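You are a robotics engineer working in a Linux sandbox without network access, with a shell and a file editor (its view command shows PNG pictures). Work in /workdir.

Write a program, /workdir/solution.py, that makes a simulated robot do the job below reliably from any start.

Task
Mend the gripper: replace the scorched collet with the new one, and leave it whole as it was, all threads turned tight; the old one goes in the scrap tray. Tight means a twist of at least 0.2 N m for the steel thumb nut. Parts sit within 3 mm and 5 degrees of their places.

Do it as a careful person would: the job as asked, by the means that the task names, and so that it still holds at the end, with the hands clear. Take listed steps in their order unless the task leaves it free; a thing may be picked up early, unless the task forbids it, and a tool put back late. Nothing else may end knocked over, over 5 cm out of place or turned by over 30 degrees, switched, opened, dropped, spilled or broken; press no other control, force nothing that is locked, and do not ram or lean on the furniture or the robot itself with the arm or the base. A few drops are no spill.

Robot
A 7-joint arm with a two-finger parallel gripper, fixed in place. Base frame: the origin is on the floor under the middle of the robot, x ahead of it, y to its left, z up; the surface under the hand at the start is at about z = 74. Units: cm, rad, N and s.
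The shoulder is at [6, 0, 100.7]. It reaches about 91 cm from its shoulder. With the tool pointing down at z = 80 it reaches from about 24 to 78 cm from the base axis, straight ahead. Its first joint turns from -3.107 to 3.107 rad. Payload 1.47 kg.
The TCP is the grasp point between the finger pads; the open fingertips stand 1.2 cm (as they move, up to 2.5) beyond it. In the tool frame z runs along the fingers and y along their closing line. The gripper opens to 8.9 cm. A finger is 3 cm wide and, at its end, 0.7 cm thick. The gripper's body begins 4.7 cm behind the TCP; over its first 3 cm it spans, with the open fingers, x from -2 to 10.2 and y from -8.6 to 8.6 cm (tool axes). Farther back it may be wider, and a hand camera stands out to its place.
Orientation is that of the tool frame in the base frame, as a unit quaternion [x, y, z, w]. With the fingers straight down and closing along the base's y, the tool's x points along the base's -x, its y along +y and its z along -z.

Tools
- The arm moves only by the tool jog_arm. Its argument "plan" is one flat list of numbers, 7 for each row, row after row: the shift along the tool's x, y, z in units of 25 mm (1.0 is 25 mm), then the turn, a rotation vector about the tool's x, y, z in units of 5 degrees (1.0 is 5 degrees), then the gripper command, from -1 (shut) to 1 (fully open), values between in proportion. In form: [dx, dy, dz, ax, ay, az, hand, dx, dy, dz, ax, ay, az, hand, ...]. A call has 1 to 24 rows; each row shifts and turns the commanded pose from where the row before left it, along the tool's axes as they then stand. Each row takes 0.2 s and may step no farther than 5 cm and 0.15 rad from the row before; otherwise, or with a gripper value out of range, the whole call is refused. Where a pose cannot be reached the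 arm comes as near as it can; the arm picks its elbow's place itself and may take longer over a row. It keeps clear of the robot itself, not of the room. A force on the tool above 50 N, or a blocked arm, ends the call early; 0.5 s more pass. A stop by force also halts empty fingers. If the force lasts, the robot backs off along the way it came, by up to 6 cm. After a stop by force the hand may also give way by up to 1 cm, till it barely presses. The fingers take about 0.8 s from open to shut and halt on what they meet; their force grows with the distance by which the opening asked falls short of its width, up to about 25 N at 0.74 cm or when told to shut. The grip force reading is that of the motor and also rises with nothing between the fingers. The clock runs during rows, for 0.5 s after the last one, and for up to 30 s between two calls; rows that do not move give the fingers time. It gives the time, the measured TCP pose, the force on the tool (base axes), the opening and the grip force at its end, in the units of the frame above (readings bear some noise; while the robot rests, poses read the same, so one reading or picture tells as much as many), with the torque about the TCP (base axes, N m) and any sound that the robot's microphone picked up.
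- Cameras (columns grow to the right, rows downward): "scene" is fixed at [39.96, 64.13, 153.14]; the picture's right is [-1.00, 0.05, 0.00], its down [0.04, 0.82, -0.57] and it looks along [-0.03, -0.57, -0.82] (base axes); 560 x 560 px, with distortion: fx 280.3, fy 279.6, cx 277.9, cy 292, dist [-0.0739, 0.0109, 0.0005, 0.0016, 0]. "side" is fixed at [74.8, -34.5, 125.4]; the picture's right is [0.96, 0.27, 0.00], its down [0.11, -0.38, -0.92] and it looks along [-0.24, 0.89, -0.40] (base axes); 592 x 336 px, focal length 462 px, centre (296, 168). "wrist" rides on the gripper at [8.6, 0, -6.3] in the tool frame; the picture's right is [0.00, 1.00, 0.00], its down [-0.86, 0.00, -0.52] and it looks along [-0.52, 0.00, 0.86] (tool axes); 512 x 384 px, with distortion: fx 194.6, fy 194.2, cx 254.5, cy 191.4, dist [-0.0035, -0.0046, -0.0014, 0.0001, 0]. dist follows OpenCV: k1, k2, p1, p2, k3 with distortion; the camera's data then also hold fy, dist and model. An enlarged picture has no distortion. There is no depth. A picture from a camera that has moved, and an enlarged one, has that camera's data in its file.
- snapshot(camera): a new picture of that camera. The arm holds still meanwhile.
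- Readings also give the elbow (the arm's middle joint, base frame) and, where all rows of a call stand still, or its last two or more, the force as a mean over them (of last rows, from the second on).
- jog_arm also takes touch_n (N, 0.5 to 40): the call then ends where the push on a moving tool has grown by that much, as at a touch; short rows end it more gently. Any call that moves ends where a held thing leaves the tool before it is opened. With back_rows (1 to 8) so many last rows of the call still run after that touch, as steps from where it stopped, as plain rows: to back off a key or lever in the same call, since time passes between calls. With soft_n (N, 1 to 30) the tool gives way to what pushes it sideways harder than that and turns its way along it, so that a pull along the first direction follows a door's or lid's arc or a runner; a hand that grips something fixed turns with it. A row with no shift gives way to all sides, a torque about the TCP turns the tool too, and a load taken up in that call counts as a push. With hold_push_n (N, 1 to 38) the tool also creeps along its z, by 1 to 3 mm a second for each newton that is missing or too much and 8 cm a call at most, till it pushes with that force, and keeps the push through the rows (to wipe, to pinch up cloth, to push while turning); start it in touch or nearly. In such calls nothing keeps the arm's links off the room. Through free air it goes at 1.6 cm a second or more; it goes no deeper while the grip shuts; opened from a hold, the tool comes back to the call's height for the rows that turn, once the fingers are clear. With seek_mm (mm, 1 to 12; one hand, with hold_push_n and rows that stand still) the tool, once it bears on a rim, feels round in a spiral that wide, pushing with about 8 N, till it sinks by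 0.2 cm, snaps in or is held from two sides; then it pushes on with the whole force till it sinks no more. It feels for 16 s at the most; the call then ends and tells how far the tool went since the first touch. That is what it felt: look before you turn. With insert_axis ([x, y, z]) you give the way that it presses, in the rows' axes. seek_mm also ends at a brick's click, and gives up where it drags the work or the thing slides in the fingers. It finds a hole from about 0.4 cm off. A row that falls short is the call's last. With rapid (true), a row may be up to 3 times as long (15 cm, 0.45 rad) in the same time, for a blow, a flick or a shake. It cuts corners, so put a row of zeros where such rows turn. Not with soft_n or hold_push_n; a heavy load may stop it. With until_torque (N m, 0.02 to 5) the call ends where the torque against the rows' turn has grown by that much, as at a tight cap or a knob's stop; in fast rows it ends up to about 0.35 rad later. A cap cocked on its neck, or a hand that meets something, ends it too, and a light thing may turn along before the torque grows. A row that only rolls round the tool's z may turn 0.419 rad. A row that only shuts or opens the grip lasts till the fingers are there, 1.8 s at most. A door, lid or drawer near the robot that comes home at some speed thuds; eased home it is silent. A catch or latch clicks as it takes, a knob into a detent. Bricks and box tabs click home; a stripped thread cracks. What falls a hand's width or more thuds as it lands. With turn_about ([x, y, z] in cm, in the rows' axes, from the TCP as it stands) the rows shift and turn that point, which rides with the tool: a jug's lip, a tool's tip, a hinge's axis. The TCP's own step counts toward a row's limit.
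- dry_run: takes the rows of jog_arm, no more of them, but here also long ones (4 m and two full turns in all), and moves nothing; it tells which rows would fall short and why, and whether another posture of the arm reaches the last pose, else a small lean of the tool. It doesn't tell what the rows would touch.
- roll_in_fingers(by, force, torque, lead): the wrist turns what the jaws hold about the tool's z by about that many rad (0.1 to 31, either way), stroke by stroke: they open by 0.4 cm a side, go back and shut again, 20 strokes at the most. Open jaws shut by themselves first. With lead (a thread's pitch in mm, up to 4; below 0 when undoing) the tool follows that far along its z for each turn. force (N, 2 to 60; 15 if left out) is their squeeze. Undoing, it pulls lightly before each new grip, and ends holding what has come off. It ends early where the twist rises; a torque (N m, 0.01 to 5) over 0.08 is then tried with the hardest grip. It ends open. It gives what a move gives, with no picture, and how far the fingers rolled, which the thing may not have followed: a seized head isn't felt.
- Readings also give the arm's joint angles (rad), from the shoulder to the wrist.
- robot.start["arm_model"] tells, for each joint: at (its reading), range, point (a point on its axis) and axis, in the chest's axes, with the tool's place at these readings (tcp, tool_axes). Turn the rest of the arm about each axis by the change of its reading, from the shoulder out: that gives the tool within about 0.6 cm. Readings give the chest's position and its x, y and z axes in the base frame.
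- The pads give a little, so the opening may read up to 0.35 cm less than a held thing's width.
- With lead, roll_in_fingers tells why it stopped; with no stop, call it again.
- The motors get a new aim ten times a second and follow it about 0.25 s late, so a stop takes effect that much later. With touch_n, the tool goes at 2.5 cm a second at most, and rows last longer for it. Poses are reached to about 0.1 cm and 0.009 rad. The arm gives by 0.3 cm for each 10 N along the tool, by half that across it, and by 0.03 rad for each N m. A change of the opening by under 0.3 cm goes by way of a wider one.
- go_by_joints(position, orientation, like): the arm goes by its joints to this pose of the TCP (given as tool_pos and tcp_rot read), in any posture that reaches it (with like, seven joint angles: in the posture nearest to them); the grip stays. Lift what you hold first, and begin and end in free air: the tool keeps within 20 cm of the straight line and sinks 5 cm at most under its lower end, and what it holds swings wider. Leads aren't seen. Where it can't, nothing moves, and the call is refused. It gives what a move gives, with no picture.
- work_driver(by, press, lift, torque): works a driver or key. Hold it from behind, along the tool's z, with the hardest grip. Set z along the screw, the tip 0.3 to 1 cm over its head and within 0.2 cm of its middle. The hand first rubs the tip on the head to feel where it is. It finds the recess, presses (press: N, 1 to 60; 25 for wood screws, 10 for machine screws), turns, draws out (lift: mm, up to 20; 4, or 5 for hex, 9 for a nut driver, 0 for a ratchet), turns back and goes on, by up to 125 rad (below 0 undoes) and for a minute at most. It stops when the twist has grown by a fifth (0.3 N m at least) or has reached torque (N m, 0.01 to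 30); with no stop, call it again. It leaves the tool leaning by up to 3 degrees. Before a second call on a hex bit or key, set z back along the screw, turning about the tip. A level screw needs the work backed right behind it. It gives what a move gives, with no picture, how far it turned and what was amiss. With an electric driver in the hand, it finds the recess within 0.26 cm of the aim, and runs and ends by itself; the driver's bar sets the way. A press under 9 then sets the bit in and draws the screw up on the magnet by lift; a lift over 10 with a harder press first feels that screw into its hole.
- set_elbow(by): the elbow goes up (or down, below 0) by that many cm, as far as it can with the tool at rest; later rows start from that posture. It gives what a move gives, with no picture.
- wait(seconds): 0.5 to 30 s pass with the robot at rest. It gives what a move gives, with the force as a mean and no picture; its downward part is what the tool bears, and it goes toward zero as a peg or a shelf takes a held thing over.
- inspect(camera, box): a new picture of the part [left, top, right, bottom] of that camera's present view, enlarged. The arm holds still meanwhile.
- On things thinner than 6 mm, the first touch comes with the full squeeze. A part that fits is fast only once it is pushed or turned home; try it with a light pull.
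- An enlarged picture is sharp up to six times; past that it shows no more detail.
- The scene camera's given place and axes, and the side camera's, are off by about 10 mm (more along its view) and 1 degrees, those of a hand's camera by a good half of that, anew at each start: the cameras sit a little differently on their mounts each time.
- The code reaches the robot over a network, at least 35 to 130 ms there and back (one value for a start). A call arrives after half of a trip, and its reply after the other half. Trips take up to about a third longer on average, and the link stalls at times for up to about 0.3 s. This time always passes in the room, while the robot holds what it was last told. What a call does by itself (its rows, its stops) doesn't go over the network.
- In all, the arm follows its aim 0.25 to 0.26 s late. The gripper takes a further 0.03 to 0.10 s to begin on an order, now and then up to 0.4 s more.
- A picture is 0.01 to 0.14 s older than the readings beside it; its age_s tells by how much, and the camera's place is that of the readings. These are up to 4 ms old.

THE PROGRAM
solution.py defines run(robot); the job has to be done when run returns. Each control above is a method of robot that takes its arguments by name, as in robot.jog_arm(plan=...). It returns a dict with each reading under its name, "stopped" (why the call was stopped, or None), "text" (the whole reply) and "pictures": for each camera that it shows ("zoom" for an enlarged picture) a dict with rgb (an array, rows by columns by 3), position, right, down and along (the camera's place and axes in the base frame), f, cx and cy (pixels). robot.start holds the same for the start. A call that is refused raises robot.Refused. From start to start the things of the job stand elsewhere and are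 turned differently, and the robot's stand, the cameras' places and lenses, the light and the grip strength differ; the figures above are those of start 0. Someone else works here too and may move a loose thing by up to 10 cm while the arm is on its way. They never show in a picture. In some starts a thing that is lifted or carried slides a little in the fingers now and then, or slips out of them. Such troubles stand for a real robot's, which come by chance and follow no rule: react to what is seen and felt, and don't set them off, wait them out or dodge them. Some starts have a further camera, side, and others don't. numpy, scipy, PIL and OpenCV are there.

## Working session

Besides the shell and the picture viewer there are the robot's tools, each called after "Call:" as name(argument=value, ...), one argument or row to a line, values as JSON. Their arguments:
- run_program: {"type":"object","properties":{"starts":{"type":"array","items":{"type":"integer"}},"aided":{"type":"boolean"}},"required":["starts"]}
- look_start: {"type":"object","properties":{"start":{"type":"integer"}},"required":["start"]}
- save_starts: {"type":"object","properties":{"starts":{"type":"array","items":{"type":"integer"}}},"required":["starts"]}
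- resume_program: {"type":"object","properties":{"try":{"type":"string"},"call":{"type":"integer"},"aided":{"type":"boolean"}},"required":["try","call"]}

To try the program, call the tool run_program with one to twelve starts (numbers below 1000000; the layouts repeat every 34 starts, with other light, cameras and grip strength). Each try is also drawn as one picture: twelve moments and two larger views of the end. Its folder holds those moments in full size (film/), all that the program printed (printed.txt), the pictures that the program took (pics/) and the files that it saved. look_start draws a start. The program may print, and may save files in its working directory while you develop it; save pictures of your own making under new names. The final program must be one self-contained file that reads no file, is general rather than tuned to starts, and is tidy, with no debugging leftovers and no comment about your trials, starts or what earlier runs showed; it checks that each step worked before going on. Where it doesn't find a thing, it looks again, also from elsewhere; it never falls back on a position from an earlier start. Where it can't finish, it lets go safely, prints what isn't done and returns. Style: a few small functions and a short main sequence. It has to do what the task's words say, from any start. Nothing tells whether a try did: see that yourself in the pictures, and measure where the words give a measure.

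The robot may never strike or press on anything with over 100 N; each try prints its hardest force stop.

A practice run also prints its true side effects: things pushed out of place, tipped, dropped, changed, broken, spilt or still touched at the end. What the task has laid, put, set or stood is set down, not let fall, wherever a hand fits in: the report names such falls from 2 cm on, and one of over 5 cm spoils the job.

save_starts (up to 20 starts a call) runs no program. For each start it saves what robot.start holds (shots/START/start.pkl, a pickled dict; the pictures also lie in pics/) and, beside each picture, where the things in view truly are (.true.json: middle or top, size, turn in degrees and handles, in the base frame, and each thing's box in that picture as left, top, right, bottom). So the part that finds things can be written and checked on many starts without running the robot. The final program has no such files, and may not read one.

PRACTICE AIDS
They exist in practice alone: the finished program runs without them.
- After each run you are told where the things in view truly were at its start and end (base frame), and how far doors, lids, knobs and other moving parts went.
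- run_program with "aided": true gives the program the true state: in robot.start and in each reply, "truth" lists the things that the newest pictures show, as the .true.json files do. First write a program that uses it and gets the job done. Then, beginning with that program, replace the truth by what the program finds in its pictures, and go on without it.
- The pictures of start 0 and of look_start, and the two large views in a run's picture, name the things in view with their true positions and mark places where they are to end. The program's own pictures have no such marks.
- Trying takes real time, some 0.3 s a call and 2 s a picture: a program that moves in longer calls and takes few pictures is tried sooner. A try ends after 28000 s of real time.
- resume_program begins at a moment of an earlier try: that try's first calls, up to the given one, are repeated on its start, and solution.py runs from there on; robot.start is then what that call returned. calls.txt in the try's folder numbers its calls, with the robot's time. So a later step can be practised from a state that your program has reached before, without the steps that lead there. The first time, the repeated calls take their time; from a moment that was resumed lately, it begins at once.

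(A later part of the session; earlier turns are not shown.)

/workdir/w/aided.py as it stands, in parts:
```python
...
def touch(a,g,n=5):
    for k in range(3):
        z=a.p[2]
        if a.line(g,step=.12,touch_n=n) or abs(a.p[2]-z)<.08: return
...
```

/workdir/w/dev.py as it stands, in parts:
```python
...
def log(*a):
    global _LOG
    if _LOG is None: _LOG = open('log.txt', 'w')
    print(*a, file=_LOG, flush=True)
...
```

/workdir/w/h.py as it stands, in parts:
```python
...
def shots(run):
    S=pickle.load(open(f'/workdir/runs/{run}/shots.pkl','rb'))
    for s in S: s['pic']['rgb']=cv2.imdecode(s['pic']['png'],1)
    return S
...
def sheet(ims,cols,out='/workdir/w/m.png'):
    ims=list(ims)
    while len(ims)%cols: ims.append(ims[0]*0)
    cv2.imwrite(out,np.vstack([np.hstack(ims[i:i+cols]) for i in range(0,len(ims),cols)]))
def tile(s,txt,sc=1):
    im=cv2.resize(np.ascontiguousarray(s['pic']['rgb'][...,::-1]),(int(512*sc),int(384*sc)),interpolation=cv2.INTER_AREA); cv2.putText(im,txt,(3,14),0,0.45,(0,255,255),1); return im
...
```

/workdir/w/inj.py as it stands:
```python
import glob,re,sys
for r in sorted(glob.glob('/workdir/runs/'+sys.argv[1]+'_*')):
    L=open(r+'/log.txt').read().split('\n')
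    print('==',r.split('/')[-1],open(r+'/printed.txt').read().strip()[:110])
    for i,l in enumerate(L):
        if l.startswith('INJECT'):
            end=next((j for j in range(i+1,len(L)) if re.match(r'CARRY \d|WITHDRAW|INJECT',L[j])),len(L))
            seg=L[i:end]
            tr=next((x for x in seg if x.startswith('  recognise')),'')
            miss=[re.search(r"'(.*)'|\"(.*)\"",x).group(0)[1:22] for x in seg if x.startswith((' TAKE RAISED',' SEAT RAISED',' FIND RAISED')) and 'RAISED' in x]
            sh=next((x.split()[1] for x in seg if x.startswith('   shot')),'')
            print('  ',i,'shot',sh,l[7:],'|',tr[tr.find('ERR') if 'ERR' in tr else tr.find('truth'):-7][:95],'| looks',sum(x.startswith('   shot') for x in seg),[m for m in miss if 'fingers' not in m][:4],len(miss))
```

```bash
cd /workdir; python3 w/inj.py 023
```

```text
== 023_start1 Stopped: the spacer couldn't be moved. Not done: take apart, change collet, put together, tighten nuts, check.
   284 shot 19 stripper plate local [-0.01 -8.01 13.71] | truth [([49.7, -14.5, 74.4], -80.0, 0)] | looks 4 [] 0
   365 shot 23 spacer local [  8.77 -10.    14.9 ] | truth [([60.5, -6.2, 82.0], -90.0, 0), ([53.4, -25.3, 74.7], -179.0, 90)] | looks 13 ['something is in the w', 'something is in the w', 'something is in the w', 'something is in the w'] 11
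== 023_start24 Stopped: the thumb nut couldn't be moved. Not done: take apart, change collet, put together, tighten nuts, che
   250 shot 19 thumb nut local [-8.79 -8.   14.36] | truth [([40.1, 31.4, 74.7], -65.0, 180), ([40.4, 20.6, 74.7], -137.0, 0)] | looks 13 ['something is in the w', 'something is in the w', 'something is in the w', 'something is in the w'] 11
== 023_start25 Stopped: the keeper plate can't be set down. Not done: put together, tighten nuts, check.
   324 shot 19 spacer local [-0.8  -7.58  7.46] | ERR [ 0.03 -0.04  0.04] yaw -70.0 tilt 0 | looks 6 ['the spacer is no long'] 1
   439 shot 25 spacer local [-8.73 -8.   14.9 ] | truth [([39.0, 49.6, 75.0], -12.0, 0)] | looks 5 [] 0
   625 shot 31 scorched collet local [-1.8  -2.   15.61] | truth [([62.7, 18.7, 75.5], -60.0, 96)] | looks 11 [] 0
   899 shot 49 keeper plate local [-4.7  -9.61  6.61] | ERR [ 2.59 -2.47  0.03] yaw -44.0 tilt 0 | looks 10 ["the keeper plate can'"] 2
== 023_start27 Stopped: the thumb nut couldn't be moved. Not done: take apart, change collet, put together, tighten nuts, che
   162 shot 21 thumb nut local [ 8.94 -8.03 14.36] | truth [([60.5, -11.2, 84.5], -90.0, 0), ([55.9, -29.0, 75.7], -61.0, 0)] | looks 13 ['something is in the w', 'something is in the w', 'something is in the w', 'something is in the w'] 11
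== 023_start29 Stopped: the thumb nut couldn't be moved. Not done: take apart, change collet, put together, tighten nuts, che
   160 shot 19 thumb nut local [ 8.8  -2.04 14.36] | truth [([50.7, 49.0, 84.5], -45.0, 0), ([62.9, 36.3, 85.3], -11.0, 33)] | looks 23 ['the thumb nut is no l', 'the thumb nut is no l', 'the thumb nut is no l', 'the thumb nut is no l'] 11
== 023_start30 Stopped: row 1 steps farther than a row can; nothing moved. Not done: put together, tighten nuts, check.
   163 shot 19 thumb nut local [  8.77 -10.02   6.05] | truth [([50.7, 49.0, 84.5], -45.0, 0), ([56.1, 29.5, 74.7], -40.0, 0)] | looks 2 [] 0
   327 shot 21 stripper plate local [-4.76 -9.86  6.6 ] | truth [([49.8, 35.8, 74.4], -43.0, 0)] | looks 4 [] 0
   400 shot 25 spacer local [  8.77 -10.    14.9 ] | truth [([50.7, 49.0, 82.0], -45.0, 0), ([57.9, 31.2, 75.0], -46.0, 0)] | looks 4 [] 0
   638 shot 35 keeper plate local [ 13.21 -10.96   6.66] | truth [([60.6, 22.4, 74.4], -45.0, 0)] | looks 5 [] 1
   727 shot 42 spacer local [ -8.8 -10.   12.4] | ERR [-0.07  0.02  0.03] yaw -44.0 tilt 0 | looks 3 [] 1
   854 shot 50 stripper plate local [-7.08 -9.93  6.6 ] | truth [([42.0, 43.6, 74.4], -44.0, 0)] | looks 5 [] 1
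   1040 shot 60 thumb nut local [ 8.89 -6.01 14.35] | truth [([50.7, 49.0, 84.6], 132.0, 0), ([56.9, 30.5, 74.7], -138.0, 0)] | looks 7 ['row 1 steps farther t'] 2
== 023_start31 Stopped: the thumb nut can't be found. Not done: take apart, change collet, put together, tighten nuts, check.
   166 shot 19 thumb nut local [  8.77 -10.02  14.36] | truth [([50.7, 41.9, 84.5], -45.0, 0), ([58.0, 24.2, 74.7], 8.0, 0)] | looks 4 [] 0
== 023_start32 Stopped: the thumb nut can't be found. Not done: put together, tighten nuts, check.
   659 shot 33 spacer local [-8.74 -8.01 14.9 ] | truth [([47.6, 32.9, 75.0], 16.0, 180)] | looks 5 [] 1
   817 shot 43 stripper plate local [ 0.   0.  13.7] | ERR [ 8.68 10.64  9.01] yaw -37.0 tilt 180 | looks 6 ['the stripper plate is'] 2
   932 shot 51 thumb nut local [ -6.28 -11.86   7.1 ] | truth [([42.3, 12.3, 75.4], -120.0, 90), ([29.4, 44.3, 74.7], -103.0, 0)] | looks 68 ["the thumb nut can't b"] 2
== 023_start33 Stopped: the thumb nut couldn't be moved. Not done: take apart, change collet, put together, tighten nuts, che
   160 shot 19 thumb nut local [ 8.92 -4.05 14.35] | truth [([57.8, 34.9, 84.5], -45.0, 0), ([56.4, 15.7, 74.7], -96.0, 180)] | looks 13 ['something is in the w', 'something is in the w', 'something is in the w', 'something is in the w'] 11
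== 023_start5 Stopped: the thumb nut can't be found. Not done: take apart, change collet, put together, tighten nuts, check.
   158 shot 19 thumb nut local [ 8.95 -4.03 14.36] | truth [([60.5, -1.2, 84.5], -90.0, 0), ([40.0, -26.8, 75.4], -63.0, 90)] | looks 63 ["the thumb nut can't b"] 1
== 023_start6 Stopped: the new collet can't be found. Not done: change collet, put together, tighten nuts, check.
   307 shot 19 spacer local [ 8.81 -0.   12.51] | ERR [ 0.02 -0.04  0.05] yaw -47.0 tilt 0 | looks 1 [] 1
   401 shot 20 keeper plate local [ 0.05 -4.   13.72] | ERR [-0.03 -0.01  0.04] yaw -45.0 tilt 0 | looks 1 [] 0
   509 shot 24 new collet local [ 6.31  2.29 16.9 ] | ERR [-10.05  -9.22   1.55] yaw -31.0 tilt 96 | looks 20 ["the new collet can't "] 1
== 023_start7 Stopped: the thumb nut couldn't be moved. Not done: put together, tighten nuts, check.
   265 shot 21 thumb nut local [19.35 -9.27  9.33] | truth [([51.8, -37.1, 74.7], 167.0, 0), ([66.2, 15.6, 74.7], -149.0, 0)] | looks 4 [] 0
   401 shot 25 spacer local [  8.79 -10.    12.42] | ERR [-0.09  0.04 -0.01] yaw -91.0 tilt 0 | looks 2 [] 0
   525 shot 27 scorched collet local [-1.66 -4.03 15.6 ] | truth [([42.5, -23.4, 75.4], 61.0, 96)] | looks 19 ['something is in the w', 'something is in the w', 'something is in the w'] 3
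   1090 shot 63 thumb nut local [ 3.2  -7.59  9.2 ] | truth [([48.2, -23.7, 74.7], -116.0, 180), ([66.2, 15.6, 74.7], -149.0, 0)] | looks 15 [] 11
```

```bash
cd /workdir; cat > w/L.sh <<'E'
#!/bin/sh
sed -n "$2,$3p" /workdir/runs/$1/log.txt | grep -v '^   cand\|^     fit' | sed "s/aim \[[^]]*\] //; s/Tz [-0-9.]* //; s/q3.*ez [0-9.]*//; s/'out of reach, approached as far as the arm can'/OOR/; s/{'stopped': .stopped in row \([0-9]*\): touch.*/TOUCH \1/" | cut -c1-${4:-200}
E
chmod +x w/L.sh; w/L.sh 023_start33 160 225; python3 - <<'E'
exec(open('/workdir/w/h.py').read())
ims=[]
for run,i in (('023_start33',20),('023_start33',21),('023_start24',21),('023_start5',20),('023_start5',21),('023_start32',51),('023_start29',19),('023_start27',22),('023_start1',25)):
    S=shots(run); ims.append(tile(S[i],f'{run} {i} '+S[i]['tag'],1))
sheet(ims,3)
E
```

```text
     . 236.8 [70.18 22.53 89.76][156.7   0.1  -0.1] F [0.4, -0.5, -0.5] w 2.61 28.3  
INJECT thumb nut local [ 8.92 -4.05 14.35]
     . 239.7 [67.47 19.48 89.85][156.7   0.2  -0. ] F [0.3, 0.1, 0.6] w 0.0 20.3  {'heard': 'thud'}
  HAUL RAISED Missed('the fingers are empty')
 SET_DOWN RAISED Missed('the fingers are empty')
RECOVER 239.7 thumb nut
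     . 241.1 [67.47 19.48 89.85][156.7   0.2  -0. ] F [0.7, 0.7, 0.0] w 4.11 0.0  
     . 242.1 [67.49 19.49 89.97][156.7   0.2  -0.2] F [0.9, -0.6, 0.2] w 4.11 0.0  
   feel 90.0 0.5 -> True z 89.97 (0.0s)
     . 243.1 [67.49 19.58 90.07][156.7   0.1  -0.2] F [-0.3, -0.1, 0.6] w 4.11 0.0  {OOR: 'row 1'}
 FIND 243.1 thumb nut
     . 248.5 [59.7  16.99 90.92][ 17.5 -30.9   0.2] F [0.1, -1.2, -0.1] w 4.11 0.1  
   shot 19 [183, 104, 325, 210]
  recognise thumb nut INVERTED [67.44 19.5  76.47][-45.   0.   0.] -> None truth [([57.8, 34.9, 84.5], -45.0, 0), ([56.4, 15.7, 74.7], -96.0, 180)] (0.0s)
  recognise thumb nut [67.44 19.5  76.47][-45.   0.   0.] -> None truth [([57.8, 34.9, 84.5], -45.0, 0), ([56.4, 15.7, 74.7], -96.0, 180)] (0.0s)
  recognise thumb nut LYING [67.44 19.5  76.37][-45.   0.   0.] -> None truth [([57.8, 34.9, 84.5], -45.0, 0), ([56.4, 15.7, 74.7], -96.0, 180)] (0.5s)
     . 250.5 [59.7  16.99 90.91][ 17.5 -30.9   0.2] F [-0.2, -0.2, -0.9] w 4.11 0.1  
   shot 20 [69, 19, 440, 298]
  sightings thumb nut [67.44 19.5  75.47][-45.   0.   0.] 14  -> ['[56.48 15.74 75.47][-45.   0.   0.]', '[56.26 22.88 75.37][87.9  0.   0. ]', '[56.48 15.74 75.47][-45.   0.   0.]', '[54.92 22.95 75.
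     . 277.8 [48.87 13.3  90.89][ 17.5 -30.9   0.2] F [-0.1, 0.6, -1.3] w 4.11 0.0  
   shot 21 [186, 109, 322, 211]
  recognise thumb nut INVERTED [56.48 15.74 75.47][-45.   0.   0.] -> [56.41 15.65 75.48][-45.   0.   0.] ERR [ 0.01 -0.05  0.05] yaw -96.0 tilt 180 (0.0s)
 TAKE 277.8 thumb nut INVERTED
  roomiest  thumb nut INVERTED -> [56.41 15.65 77.06][17.2 25.8 -0. ] polar [ 0.3  52.79 77.06  0.    0.45 -0.  ] reach 8.2 (0.0s)
     . 279.1 [48.88 13.3  90.9 ][ 17.5 -30.9   0.2] F [0.1, 0.2, -0.5] w 4.89 0.0  
     . 281.7 [56.35 15.66 89.76][17.4 26.1 -0.2] F [-0.2, -0.7, 0.1] w 4.89 0.1  
     . 286.3 [56.55 15.63 80.64][17.5 24.4  0. ] F [-2.3, -0.6, 6.6] w 4.89 0.0  
   settle [56.41 15.65 80.51][17.2 25.8 -0. ] 0.08 -> off [ 0.14 -0.02  0.13] (0.0s)
     . 287.5 [56.62 15.66 80.41][17.5 23.1  0.1] F [0.5, -0.9, 0.9] w 4.89 0.0  TOUCH 3
     . 288.8 [56.67 15.64 80.31][17.7 22.7  0. ] F [-0.5, -0.3, 1.7] w 4.89 0.1  TOUCH 3
     . 290.0 [56.71 15.57 80.25][17.9 22.6  0.2] F [-1.3, -1.7, 2.1] w 4.89 0.1  TOUCH 3
   feel 77.0649616528765 0.3 -> False z 80.25 (0.0s)
 TAKE RAISED Missed('something is in the way at the thumb nut')
RECOVER 290.0 thumb nut INVERTED
     . 291.0 [56.61 15.6  80.31][17.6 23.   0.3] F [1.0, -1.0, 2.5] w 4.89 0.0  
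     . 295.7 [56.65 15.76 89.99][17.7 23.6  0.2] F [-0.1, -0.2, 0.9] w 4.89 0.0  
   feel 90.0 0.5 -> True z 89.99 (0.0s)
```

View /workdir/w/m.png

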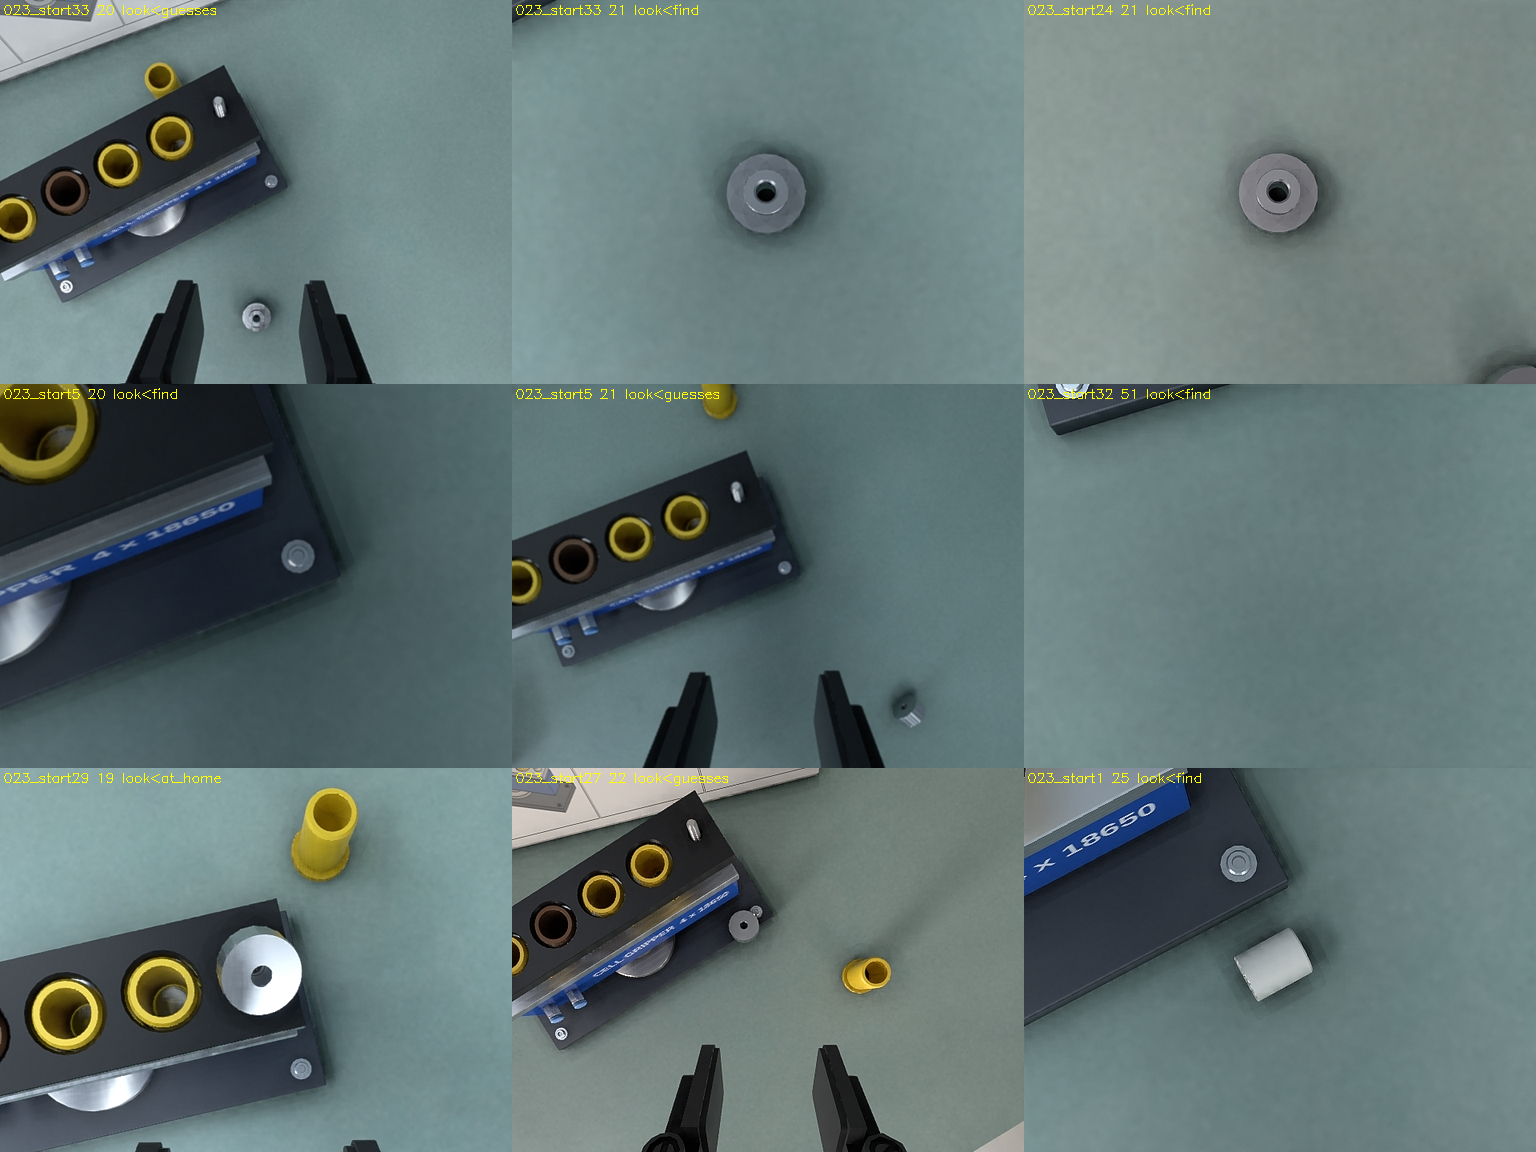

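```bash
cd /workdir; for a in "023_start27 162" "023_start1 365" "023_start24 250"; do set -- $a; echo "=== $a"; w/L.sh $1 $2 $(($2+120)) 170 | grep -A12 -m1 '^ TAKE [0-9]'; done; echo ==== 7; w/L.sh 023_start7 525 800 170 | grep -v '^     \.\|shot\|settle' | head -70
```

```text
=== 023_start27 162
 TAKE 297.7 thumb nut
  roomiest  thumb nut -> [ 55.89 -28.98  77.77][-156.2    0.    -0. ] polar [-0.53 57.7  77.77 -2.2   0.   -0.  ] reach 14.8 (0.2s)
     . 299.0 [ 49.03 -24.91  91.03][-29.7 -30.7  -0.3] F [0.4, -0.4, -0.1] w 4.05 0.1  
     . 303.6 [ 55.96 -28.88  90.02][-155.9   -0.1   -0.1] F [0.9, -0.2, 0.0] w 4.05 0.0  
     . 308.6 [ 56.01 -28.9   79.88][-156.    -0.1   -0.1] F [-0.2, -2.5, 1.3] w 4.11 0.3  
     . 309.5 [ 55.96 -28.88  79.89][-156.    -0.1   -0.1] F [0.6, -2.8, 0.9] w 4.11 1.1  
     . 310.6 [ 55.93 -28.98  79.83][-156.5   -0.1   -0.1] F [-0.2, -0.7, 0.6] w 4.08 0.1  
   settle [ 55.89 -28.98  79.82][-156.2    0.    -0. ] 0.08 -> off [ 0.04 -0.    0.01] (0.0s)
     . 312.1 [ 55.9  -28.91  79.18][-156.5    0.     0. ] F [-0.2, 0.2, 1.0] w 4.08 0.1  TOUCH 4
     . 313.3 [ 55.93 -28.91  79.17][-156.3    0.4    0.5] F [0.0, -0.9, 1.2] w 4.08 0.9  TOUCH 3
   feel 77.77385841559749 0.3 -> False z 79.17 (0.0s)
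 TAKE RAISED Missed('something is in the way at the thumb nut')
RECOVER 313.3 thumb nut
=== 023_start1 365
 TAKE 518.6 spacer LYING
  roomiest  spacer LYING -> [ 53.43 -26.39  77.05][-89.2  25.8  -0. ] polar [-0.51 54.27 77.05 -1.05  0.45 -0.  ] reach 11.9 (0.0s)
     . 520.3 [ 46.35 -21.53  90.99][-28.3 -30.8   0.2] F [0.4, -0.1, 0.7] w 3.8 0.0  
     . 523.6 [ 53.43 -26.51  90.06][-89.2  25.9  -0.1] F [-1.2, 0.5, 0.2] w 3.8 0.1  
     . 528.6 [ 53.5  -26.39  79.68][-89.1  25.9  -0. ] F [0.6, -0.3, -1.5] w 3.8 0.0  
     . 529.6 [ 53.48 -26.27  79.76][-89.1  25.9  -0. ] F [-0.1, 0.5, -0.4] w 3.8 0.2  
     . 530.5 [ 53.4  -26.41  79.89][-89.1  25.9  -0. ] F [-0.1, 0.6, -0.6] w 3.8 0.0  
   settle [ 53.43 -26.39  79.85][-89.2  25.8  -0. ] 0.08 -> off [-0.03 -0.02  0.04] (0.0s)
     . 533.2 [ 53.47 -26.44  77.82][-88.9  25.7   0.3] F [0.2, 1.3, 1.3] w 3.8 0.2  TOUCH 10
     . 534.4 [ 53.48 -26.46  77.81][-88.6  25.8   0.7] F [0.4, 0.5, 0.0] w 3.8 0.3  TOUCH 3
   feel 77.04955036838918 0.3 -> False z 77.81 (0.0s)
 TAKE RAISED Missed('something is in the way at the spacer')
RECOVER 534.4 spacer LYING
=== 023_start24 250
 TAKE 407.7 thumb nut INVERTED
  roomiest  thumb nut INVERTED -> [40.12 31.37 77.11][42.6 25.8 -0. ] polar [ 0.74 46.34 77.11  0.    0.45 -0.  ] reach 14.6 (0.0s)
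     . 409.1 [34.15 25.98 91.09][ 42.8 -31.    0. ] F [-0.3, 0.0, -0.5] w 4.81 0.0  
     . 411.7 [40.21 31.27 90.06][42.8 25.6 -0. ] F [0.5, -0.5, 0.3] w 4.87 0.1  
     . 416.4 [40.17 31.36 80.62][43.  24.3  0.1] F [-3.0, -1.5, 4.4] w 4.85 0.0  
   settle [40.12 31.37 80.56][42.6 25.8 -0. ] 0.08 -> off [ 0.05 -0.01  0.06] (0.0s)
     . 417.4 [40.15 31.35 80.58][43.3 24.1  0.3] F [-2.8, 0.3, 2.2] w 4.86 0.1  TOUCH 2
   feel 77.11129688318091 0.3 -> False z 80.58 (0.0s)
 TAKE RAISED Missed('something is in the way at the thumb nut')
RECOVER 417.4 thumb nut INVERTED
     . 418.5 [40.11 31.34 80.72][43.  24.7  0.2] F [-2.2, -2.2, 4.0] w 4.86 0.1  
     . 423.1 [40.36 31.45 89.92][42.8 25.6  0.1] F [0.4, -0.3, -1.4] w 4.86 0.0  
   feel 90.0 0.5 -> True z 89.92 (0.0s)
==== 7
INJECT scorched collet local [-1.66 -4.03 15.6 ]
  HAUL RAISED Missed('the fingers are empty')
 SCRAP RAISED Missed('the fingers are empty')
RECOVER 653.9 scorched collet
   feel 90.0 0.5 -> True z 90.12 (0.0s)
 FIND 657.5 scorched collet
  recognise scorched collet [ 56.33 -18.23  78.99][-62.1   0.    0. ] -> None truth [([42.5, -23.4, 75.4], 61.0, 96)] (0.0s)
  recognise scorched collet LYING [ 56.33 -18.23  76.44][-62.1   0.    0. ] -> None truth [([42.5, -23.4, 75.4], 61.0, 96)] (0.7s)
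  sightings scorched collet [ 56.33 -18.23  78.36][-62.1   0.    0. ] 14  -> ['[ 63.78 -29.11  76.44][30.  0.  0.]', '[ 59.07 -20.86  83.79][-62.1   0.    0. ]', '[ 58.79
  recognise scorched collet [ 63.78 -29.11  78.99][30.  0.  0.] -> None truth [([42.5, -23.4, 75.4], 61.0, 96)] (0.0s)
  recognise scorched collet LYING [ 63.78 -29.11  76.44][30.  0.  0.] -> None truth [([42.5, -23.4, 75.4], 61.0, 96)] (0.7s)
  recognise scorched collet [ 59.07 -20.86  83.79][-62.1   0.    0. ] -> None truth [([42.5, -23.4, 75.4], 61.0, 96)] (0.0s)
  recognise scorched collet LYING [ 59.07 -20.86  81.24][-62.1   0.    0. ] -> None truth [([42.5, -23.4, 75.4], 61.0, 96)] (0.7s)
  recognise scorched collet [ 58.79 -23.95  83.79][-62.1   0.    0. ] -> None truth [([42.5, -23.4, 75.4], 61.0, 96)] (0.0s)
  recognise scorched collet LYING [ 58.79 -23.95  81.24][-62.1   0.    0. ] -> None truth [([42.5, -23.4, 75.4], 61.0, 96)] (0.7s)
  recognise scorched collet [ 63.53 -23.93  78.99][44.4  0.   0. ] -> None truth [([42.5, -23.4, 75.4], 61.0, 96)] (0.0s)
  recognise scorched collet LYING [ 63.53 -23.93  76.44][44.4  0.   0. ] -> None truth [([42.5, -23.4, 75.4], 61.0, 96)] (0.8s)
  sightings scorched collet [ 54.51 -19.98  73.99][-90.   0.   0.] 16 -> ['[ 56.92 -35.28  77.99][-90.   0.   0.]'] (4.8s)
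  recognise scorched collet [ 56.92 -35.28  77.99][-90.   0.   0.] -> None truth [([42.5, -23.4, 75.4], 61.0, 96)] (0.0s)
  recognise scorched collet LYING [ 56.92 -35.28  75.44][-90.   0.   0.] -> None truth [([42.5, -23.4, 75.4], 61.0, 96)] (0.7s)
  sightings scorched collet [ 70.51 -19.97  73.99][-90.   0.   0.] 16 -> ['[ 58.72 -35.08  77.99][-90.   0.   0.]'] (5.3s)
  recognise scorched collet [ 58.72 -35.08  77.99][-90.   0.   0.] -> None truth [([42.5, -23.4, 75.4], 61.0, 96)] (0.0s)
  recognise scorched collet LYING [ 58.72 -35.08  75.44][-90.   0.   0.] -> None truth [([42.5, -23.4, 75.4], 61.0, 96)] (0.7s)
  sightings scorched collet [54.5  -1.98 73.99][-90.   0.   0.] 16 -> [] (4.5s)
  sightings scorched collet [ 38.51 -19.98  73.99][-90.   0.   0.] 16 -> ['[ 42.41 -23.38  75.44][154.5   0.    0. ]'] (4.5s)
  recognise scorched collet [ 42.41 -23.38  77.99][154.5   0.    0. ] -> None truth [([42.5, -23.4, 75.4], 61.0, 96)] (0.0s)
  recognise scorched collet LYING [ 42.41 -23.38  75.44][154.5   0.    0. ] -> [ 42.6  -23.49  75.44][156.4   0.    0. ] ERR [ 0.1  -0.09  0.04] yaw 61.0 tilt 96 (0.7s)
 TAKE 734.3 scorched collet LYING
  roomiest  scorched collet LYING -> [ 40.88 -23.3   77.03][173.6  25.8  -0. ] polar [-0.59 41.95 77.03 -2.67  0.45 -0.  ] reach 38.9 (0.0s)
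   feel 77.02860567414976 0.3 -> False z 77.49 (0.0s)
 TAKE RAISED Missed('something is in the way at the scorched collet')
RECOVER 751.4 scorched collet LYING
   feel 90.0 0.5 -> True z 89.81 (0.0s)
 FIND 760.3 scorched collet LYING
  recognise scorched collet [ 42.6  -23.49  77.99][156.4   0.    0. ] -> None truth [([42.5, -23.4, 75.4], 61.0, 96)] (0.0s)
  recognise scorched collet LYING [ 42.6  -23.49  75.44][156.4   0.    0. ] -> [ 42.64 -23.5   75.44][156.7   0.    0. ] ERR [ 0.14 -0.1   0.04] yaw 61.0 tilt 96 (0.6s)
 TAKE 766.8 scorched collet LYING
  roomiest  scorched collet LYING -> [ 40.92 -23.32  77.03][173.9  25.8  -0. ] polar [-0.59 41.99 77.03 -2.66  0.45 -0.  ] reach 38.9 (0.0s)
   feel 77.02876362811453 0.3 -> False z 77.46 (0.0s)
 TAKE RAISED Missed('something is in the way at the scorched collet')
RECOVER 784.6 scorched collet LYING
   feel 90.0 0.5 -> True z 89.90 (0.0s)
 FIND 793.0 scorched collet LYING
  recognise scorched collet [ 42.64 -23.5   77.99][156.7   0.    0. ] -> None truth [([42.5, -23.4, 75.4], 62.0, 96)] (0.0s)
  recognise scorched collet LYING [ 42.64 -23.5   75.44][156.7   0.    0. ] -> [ 42.71 -23.48  75.44][157.2   0.    0. ] ERR [ 0.21 -0.08  0.04] yaw 62.0 tilt 96 (0.6s)
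 TAKE 799.5 scorched collet LYING
  roomiest  scorched collet LYING -> [ 40.99 -23.31  77.03][174.4  25.8  -0. ] polar [-0.59 42.04 77.03 -2.65  0.45 -0.  ] reach 38.8 (0.0s)
   feel 77.02922646851424 0.3 -> False z 77.49 (0.0s)
 TAKE RAISED Missed('something is in the way at the scorched collet')
RECOVER 818.2 scorched collet LYING
   feel 90.0 0.5 -> True z 89.91 (0.0s)
 FIND 826.6 scorched collet LYING
  recognise scorched collet [ 42.71 -23.48  77.99][157.2   0.    0. ] -> None truth [([42.6, -23.4, 75.4], 62.0, 96)] (0.0s)
  recognise scorched collet LYING [ 42.71 -23.48  75.44][157.2   0.    0. ] -> [ 42.81 -23.52  75.44][158.   0.   0.] ERR [ 0.21 -0.12  0.04] yaw 62.0 tilt 96 (0.7s)
 TAKE 833.1 scorched collet LYING
  roomiest  scorched collet LYING -> [ 41.08 -23.37  77.03][175.2  25.8  -0. ] polar [-0.59 42.16 77.03 -2.64  0.45 -0.  ] reach 38.6 (0.0s)
   feel 77.0288748778372 0.3 -> True z 77.06 (0.0s)
   feel 81.65634480496361 0.4 -> True z 81.64 (0.0s)
 SET_RIGHT 855.4
  roomiest  scorched collet -> [37.63 16.37 77.68][-32.1 -64.2   0. ] polar [ 0.48 35.61 77.68 -1.04 -1.12  0.  ] reach 39.2 (0.0s)
 SET_DOWN 855.4 [39.   15.52 77.99][-32.1   0.    0. ]
  HAUL 855.4 [39.   15.52 77.99][-32.1   0.    0. ]
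   feel 78.47582624363415 0.5 -> True z 78.40 (0.0s)
   feel 76.17582624363415 0.12 -> False z 77.96 (0.0s)
 RELEASE 868.8 [39.02 15.5  77.99][-32.1   0.    0. ]
 FIND 872.9 scorched collet
  recognise scorched collet [39.02 15.5  77.99][-32.1   0.    0. ] -> [38.86 15.61 77.99][-32.1   0.    0. ] ERR [-0.04  0.01 -0.01] yaw -77.0 tilt 0 (0.0s)
 TAKE 876.1 scorched collet
  roomiest  scorched collet -> [38.86 15.61 77.77][25.4  0.  -0. ] polar [ 0.44 36.38 77.77  0.    0.   -0.  ] reach 36.1 (0.2s)
   feel 77.77210896539161 0.3 -> True z 77.66 (0.0s)
```

```bash
cd /workdir; echo ==== 25; w/L.sh 023_start25 899 1100 190 | grep -v 'shot\|settle' | awk '!/^     \./ || /TOUCH/' | head -70; echo ==== 30;  w/L.sh 023_start30 1040 1200 190 | tail -42
```

```text
==== 25
INJECT keeper plate local [-4.7  -9.61  6.61]
  HAUL RAISED Missed('the fingers are empty')
 SEAT RAISED Missed('the fingers are empty')
RECOVER 998.9 keeper plate
   feel 90.0 0.5 -> True z 90.09 (0.0s)
 FIND 1005.4 keeper plate
  recognise keeper plate [50.37 35.64 74.84][135.   0.   0.] -> [50.39 35.93 74.83][135.5   0.    0. ] ERR [ 2.59 -2.47  0.03] yaw -44.0 tilt 0 (0.2s)
 TAKE 1009.5 keeper plate
  roomiest  keeper plate -> [50.39 35.93 76.42][135.5  -0.   -0. ] polar [ 0.68 57.11 76.42  1.68 -0.   -0.  ] reach 15.4 (0.0s)
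   feel 76.42108440695418 0.3 -> True z 76.34 (0.0s)
  recognise keeper plate [50.39 35.93 74.83][135.5   0.    0. ] 0.5 0.4 -> [50.39 35.91 74.81][135.6   0.    0. ] ERR [ 2.59 -2.49  0.01] yaw -44.0 tilt 0 (0.2s)
   feel 82.2328148756517 0.4 -> True z 82.23 (0.0s)
 SEAT 1029.4
  HAUL 1029.4 [60.45 39.24 81.04][135.   0.   0.]
  measure keeper plate [60.43 39.28 87.68][135.3  -0.1   0.1] -> moved [ 0.01  0.   -0.  ][0. 0. 0.] ERR [ 2.62 -2.52 -0.02] yaw -45.0 tilt 0 (1.3s)
     . 1042.2 [60.32 39.38 84.77][135.3   0.1  -0.1] F [-1.0, -0.1, -0.5] w 4.81 27.6  TOUCH 19
     . 1043.5 [60.33 39.31 84.79][135.3   0.   -0.3] F [-0.2, 0.4, 0.0] w 4.81 26.9  TOUCH 4
   feel 82.18970297277077 -> False z 84.79 (0.0s)
   feel 89.30560161760616 0.4 -> True z 89.28 (0.0s)
  measure keeper plate [60.32 39.31 87.73][135.    0.1  -0. ] -> moved [ 0.08  0.01 -0.  ][-0. -0. -0.] ERR [ 2.35 -2.44  0.83] yaw -45.0 tilt 15 (1.4s)
     . 1054.4 [60.44 39.39 84.77][135.   -0.    0.3] F [-1.9, 2.1, 0.6] w 4.81 27.8  TOUCH 19
     . 1056.7 [60.44 39.38 84.76][135.    0.1   0.3] F [-0.9, 1.7, 2.0] w 4.81 27.2  TOUCH 5
   feel 82.18986651467107 -> False z 84.76 (0.0s)
   feel 89.32817769912438 0.4 -> True z 89.28 (0.0s)
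  measure keeper plate [60.51 39.35 87.73][134.9   0.1   0.3] -> moved [ 0.02  0.01 -0.  ][-0.1 -0.   0. ] ERR [ 2.38 -2.45  0.73] yaw -45.0 tilt 15 (1.4s)
     . 1076.5 [60.36 39.42 84.72][135.2  -0.2   0.1] F [-1.2, -0.5, 0.4] w 4.81 27.5  TOUCH 19
     . 1077.9 [60.33 39.36 84.72][135.2  -0.2   0.1] F [-0.2, 0.1, 0.1] w 4.81 27.5  TOUCH 4
   feel 82.18998586553428 -> False z 84.72 (0.0s)
   feel 89.32969083393048 0.4 -> True z 89.23 (0.0s)
  measure keeper plate [60.39 39.28 87.68][135.1  -0.2  -0. ] -> moved [ 0.03  0.01 -0.  ][-0. -0.  0.] ERR [ 2.37 -2.41  0.78] yaw -45.0 tilt 15 (1.3s)
     . 1094.7 [60.59 39.12 85.91][135.2  -0.1  -0.1] F [-0.2, 0.5, 0.0] w 4.81 27.4  TOUCH 13
     . 1096.2 [60.58 39.14 85.79][135.1   0.   -0.3] F [0.7, 0.7, -1.9] w 4.81 27.7  TOUCH 5
     . 1097.7 [60.65 39.15 85.6 ][134.9   0.1  -0.3] F [-0.4, -1.0, -0.4] w 4.81 27.4  TOUCH 5
     . 1099.4 [60.65 39.2  85.23][134.9   0.2  -0.2] F [-0.3, -0.6, -0.4] w 4.81 27.5  TOUCH 6
     . 1101.4 [60.49 39.25 84.64][135.    0.1  -0.6] F [-1.6, 1.8, -2.3] w 4.81 27.8  TOUCH 7
     . 1104.0 [60.52 39.33 84.4 ][135.   -0.3  -0. ] F [-0.7, 2.4, 0.3] w 4.81 27.5  TOUCH 6
     . 1106.2 [60.55 39.36 84.4 ][135.   -0.3  -0. ] F [-0.7, 1.2, 0.9] w 4.81 27.5  TOUCH 5
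   feel 82.19008110498913 -> False z 84.40 (0.1s)
   feel 89.33592496546414 0.4 -> True z 89.27 (0.0s)
  measure keeper plate [60.42 39.25 87.72][134.8  -0.1   0. ] -> moved [0.02 0.01 0.3 ][-0.1 11.6 -0. ] ERR [ 2.45 -2.5   0.72] yaw -45.0 tilt 15 (1.4s)
     . 1127.6 [60.76 39.01 84.09][135.4 -11.8  -0.1] F [-0.7, 0.3, 0.3] w 4.81 28.1  TOUCH 20
     . 1129.1 [60.7  38.94 84.11][135.4 -11.8  -0.1] F [-0.7, 0.9, 0.0] w 4.81 27.1  TOUCH 5
   feel 81.84509431592477 -> False z 84.11 (0.0s)
   feel 88.993017191006 0.4 -> True z 89.07 (0.0s)
  measure keeper plate [60.4  39.2  87.86][135.2   0.    0.1] -> moved [ 0.15 -0.05  0.47][ 0.3 15.7  0.1] ERR [ 2.51 -2.44  0.94] yaw -45.0 tilt 16 (1.2s)
     . 1144.4 [61.01 38.92 83.65][135.3 -27.1  -0.1] F [1.9, -1.5, -0.7] w 4.81 27.3  TOUCH 19
     . 1146.5 [61.06 38.96 83.66][135.3 -27.2  -0.2] F [0.1, -0.6, -0.4] w 4.81 27.3  TOUCH 4
   feel 81.21558160841984 -> False z 83.66 (0.0s)
   feel 88.36628240059355 0.4 -> True z 88.48 (0.0s)
  measure keeper plate [60.53 39.32 87.9 ][135.2   0.2  -0.1] -> moved [0.34 0.   0.32][ 0.1 15.7  0. ] ERR [ 2.36 -2.42  0.94] yaw -45.0 tilt 16 (1.1s)
     . 1166.1 [60.53 38.35 84.47][135.  -43.3  -0.3] F [0.0, 0.1, -0.4] w 4.81 27.6  TOUCH 12
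     . 1167.7 [60.6  38.34 84.45][135.  -43.3  -0.3] F [0.3, -0.1, -0.1] w 4.81 27.6  TOUCH 5
   feel 80.60743767855897 -> False z 84.45 (0.0s)
   feel 88.34003768336261 0.4 -> True z 88.19 (0.0s)
  measure keeper plate [59.64 38.99 88.22][134.9  -0.2  -0.2] -> moved [-0.04  0.    0.  ][-0.  0.  0.] ERR [ 2.56 -2.54 -0.08] yaw -45.0 tilt 1 (1.2s)
     . 1186.6 [60.65 38.07 84.44][135.  -43.1  -0.3] F [-1.0, -0.5, 1.3] w 4.81 27.3  TOUCH 12
     . 1187.9 [60.7  38.07 84.48][134.6 -43.    0.3] F [0.1, 0.0, 1.1] w 4.81 27.4  TOUCH 4
   feel 80.60714054752039 -> False z 84.48 (0.0s)
   feel 88.3447183054222 0.4 -> True z 88.16 (0.0s)
  roomiest  keeper plate -> [23.68 51.22 74.81][135.  -43.   -0.1] polar [ 1.24 54.18 74.81  1.12 -0.75 -0.  ] reach 22.5 (0.0s)
 SET_DOWN 1190.7 [22.97 51.94 74.84][135.   0.  -0.]
  HAUL 1190.7 [22.97 51.94 74.84][135.   0.  -0.]
     . 1202.4 [23.51 51.32 76.73][135.  -42.8  -0.3] F [0.0, 0.6, 1.0] w 4.81 27.4  TOUCH 18
==== 30
   shot 66 [197, 197, 326, 294]
  measure thumb nut [43.56 29.16 84.13][84.  -0.1 -0.2] -> moved [-0.    0.01  0.  ][-0.  0. -0.] ERR [-0.04 -0.04  0.  ] yaw -96.0 tilt 0 (0.4s)
     . 1277.8 [43.46 29.21 85.29][84.5  0.1 -0.8] F [-0.1, -1.1, -0.4] w 2.66 28.0  {OOR: 'row 1 (row 1: joint 1, 6, 7 at its end (1 is at the shoulder); short by 1.6 cm and 0.105 rad)'}
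     . 1278.7 [43.52 29.3  85.29][84.3 -0.4 -1. ] F [-0.1, 0.9, -0.2] w 2.66 28.3  {OOR: 'row 1 (row 1: joint 1, 6, 7 at its end (1 is at the shoulder); short by 1.6 cm and 0.105 rad)'}
     . 1279.5 [43.41 29.36 85.36][85.1 -0.4 -1. ] F [0.2, -0.5, -0.4] w 2.66 28.2  {OOR: 'row 1 (row 1: joint 1, 6, 7 at its end (1 is at the shoulder); short by 1.6 cm and 0.105 rad)'}
     . 1280.3 [43.42 29.35 85.36][85.1 -0.4 -1. ] F [-0.5, -1.1, -0.6] w 2.66 27.5  {OOR: 'row 1 (row 1: joint 1, 6, 7 at its end (1 is at the shoulder); short by 1.6 cm and 0.105 rad)'}
     . 1281.1 [43.35 29.43 85.29][85.5 -0.2 -1.5] F [0.2, 0.0, -0.9] w 2.66 28.0  {OOR: 'row 1 (row 1: joint 1, 6, 7 at its end (1 is at the shoulder); short by 1.6 cm and 0.105 rad)'}
     . 1281.9 [43.35 29.43 85.3 ][85.5 -0.2 -1.5] F [-0.1, -0.5, 0.2] w 2.66 28.4  {OOR: 'row 1 (row 1: joint 1, 6, 7 at its end (1 is at the shoulder); short by 1.6 cm and 0.105 rad)'}
     . 1282.7 [43.39 29.51 85.27][85.6 -0.7 -1.6] F [-0.7, 0.6, -0.1] w 2.66 27.8  {OOR: 'row 1 (row 1: joint 1, 6, 7 at its end (1 is at the shoulder); short by 1.6 cm and 0.105 rad)'}
     . 1283.6 [43.27 29.56 85.27][86.  -0.7 -1.6] F [-0.2, -0.3, -0.7] w 2.66 27.9  {OOR: 'row 1 (row 1: joint 1, 6, 7 at its end (1 is at the shoulder); short by 1.6 cm and 0.105 rad)'}
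     . 1284.4 [43.28 29.57 85.25][86.  -0.6 -2.1] F [-0.3, 0.9, -1.3] w 2.66 28.0  {OOR: 'row 1 (row 1: joint 1, 6, 7 at its end (1 is at the shoulder); short by 1.6 cm and 0.105 rad)'}
     . 1285.2 [43.2  29.61 85.23][86.5 -0.4 -2.1] F [0.4, -0.2, -0.3] w 2.66 27.8  {OOR: 'row 1 (row 1: joint 1, 6, 7 at its end (1 is at the shoulder); short by 1.6 cm and 0.105 rad)'}
     . 1286.0 [43.25 29.7  85.2 ][86.5 -1.  -2.3] F [-0.1, -0.2, -1.1] w 2.66 27.5  {OOR: 'row 1 (row 1: joint 1, 6, 7 at its end (1 is at the shoulder); short by 1.6 cm and 0.105 rad)'}
     . 1286.8 [43.24 29.71 85.2 ][86.5 -1.  -2.3] F [0.2, 0.1, -0.3] w 2.66 28.0  {OOR: 'row 1 (row 1: joint 1, 6, 7 at its end (1 is at the shoulder); short by 1.6 cm and 0.105 rad)'}
   settle [63.14 36.57 88.06][170.1  -0.    0. ] -> off [-19.9   -6.86  -2.86] (0.1s)
     . 1289.3 [43.1  29.75 86.68][86.5 -0.7 -2.8] F [-1.2, -0.6, 0.1] w 2.66 28.2  
   feel 86.65764954599008 -> True z 86.68 (0.0s)
     . 1290.7 [43.07 29.71 86.66][86.5 -0.7 -2.8] F [0.2, -0.1, 0.6] w 4.1 0.0  
   STROKE RAISED Refused('row 1 steps farther than a row can; nothing moved')
 RUN_DOWN RAISED Refused('row 1 steps farther than a row can; nothing moved')
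 SEAT RAISED Refused('row 1 steps farther than a row can; nothing moved')
CARRY RAISED Refused('row 1 steps farther than a row can; nothing moved')
PUT_TOGETHER RAISED Refused('row 1 steps farther than a row can; nothing moved')
WITHDRAW 1290.7
     . 1292.8 [43.03 29.68 87.84][86.5 -0.7 -2.8] F [-0.5, 0.0, 1.3] w 4.1 0.1  {OOR: 'row 7 (row 7: joint 1, 6, 7 at its end (1 is at the shoulder); short by 0.3 cm and 0.017 rad)'}
   feel 90.0 -> True z 87.84 (0.0s)
  roomiest  thumb nut -> [38.19 28.29 76.66][41.3 -0.   0. ] polar [ 0.72 42.85 76.66  0.   -0.    0.  ] reach 29.6 (0.0s)
 SET_DOWN 1292.8 [38.18 28.29 75.48][41.3  0.   0. ]
  HAUL 1292.8 [38.18 28.29 75.48][41.3  0.   0. ]
     . 1294.2 [42.95 29.68 81.25][86.5 -0.7 -2.8] F [-0.3, -0.5, -0.3] w 4.1 0.1  
     . 1296.4 [38.1  28.31 81.31][41.3 -0.1  0.1] F [0.0, 0.5, -1.0] w 4.1 0.1  
     . 1298.8 [38.11 28.24 77.44][41.3 -0.2  0.2] F [1.1, 0.9, 0.0] w 4.1 0.0  
   feel 77.4576495459901 0.5 -> True z 77.44 (0.0s)
     . 1302.2 [38.08 28.33 76.4 ][41.3 -0.1  0.1] F [-0.7, -0.1, 0.2] w 4.1 0.0  TOUCH 14
     . 1303.7 [38.08 28.33 76.4 ][41.3 -0.1  0.1] F [-0.9, 0.6, 0.9] w 4.1 0.1  TOUCH 4
   feel 75.1576495459901 0.12 -> False z 76.40 (0.0s)
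 RELEASE 1303.7 [38.07 28.34 75.48][41.3  0.   0. ]
     . 1304.7 [38.08 28.33 76.41][41.3 -0.1  0.1] F [0.4, 0.4, 0.9] w 4.1 0.7  
     . 1307.5 [38.2  28.32 89.84][41.3 -0.2  0.2] F [-0.5, -1.0, -0.9] w 4.1 0.0  
     . 1308.9 [38.2  28.32 89.84][41.3 -0.2  0.2] F [-0.4, 1.5, 0.2] w 5.48 0.0  
     . 1309.9 [38.26 28.38 93.9 ][41.3 -0.1  0.1] F [0.1, 0.5, 0.7] w 5.48 0.1  
     . 1311.0 [39.06 29.01 99.44][41.4 -0.2  0.2] F [0.2, 0.2, -0.3] w 5.48 0.1  {OOR: 'row 2 (row 2: joint 1, 6 at its end (1 is at the shoulder); short by 1.2 cm and 0.0 rad)'}
```

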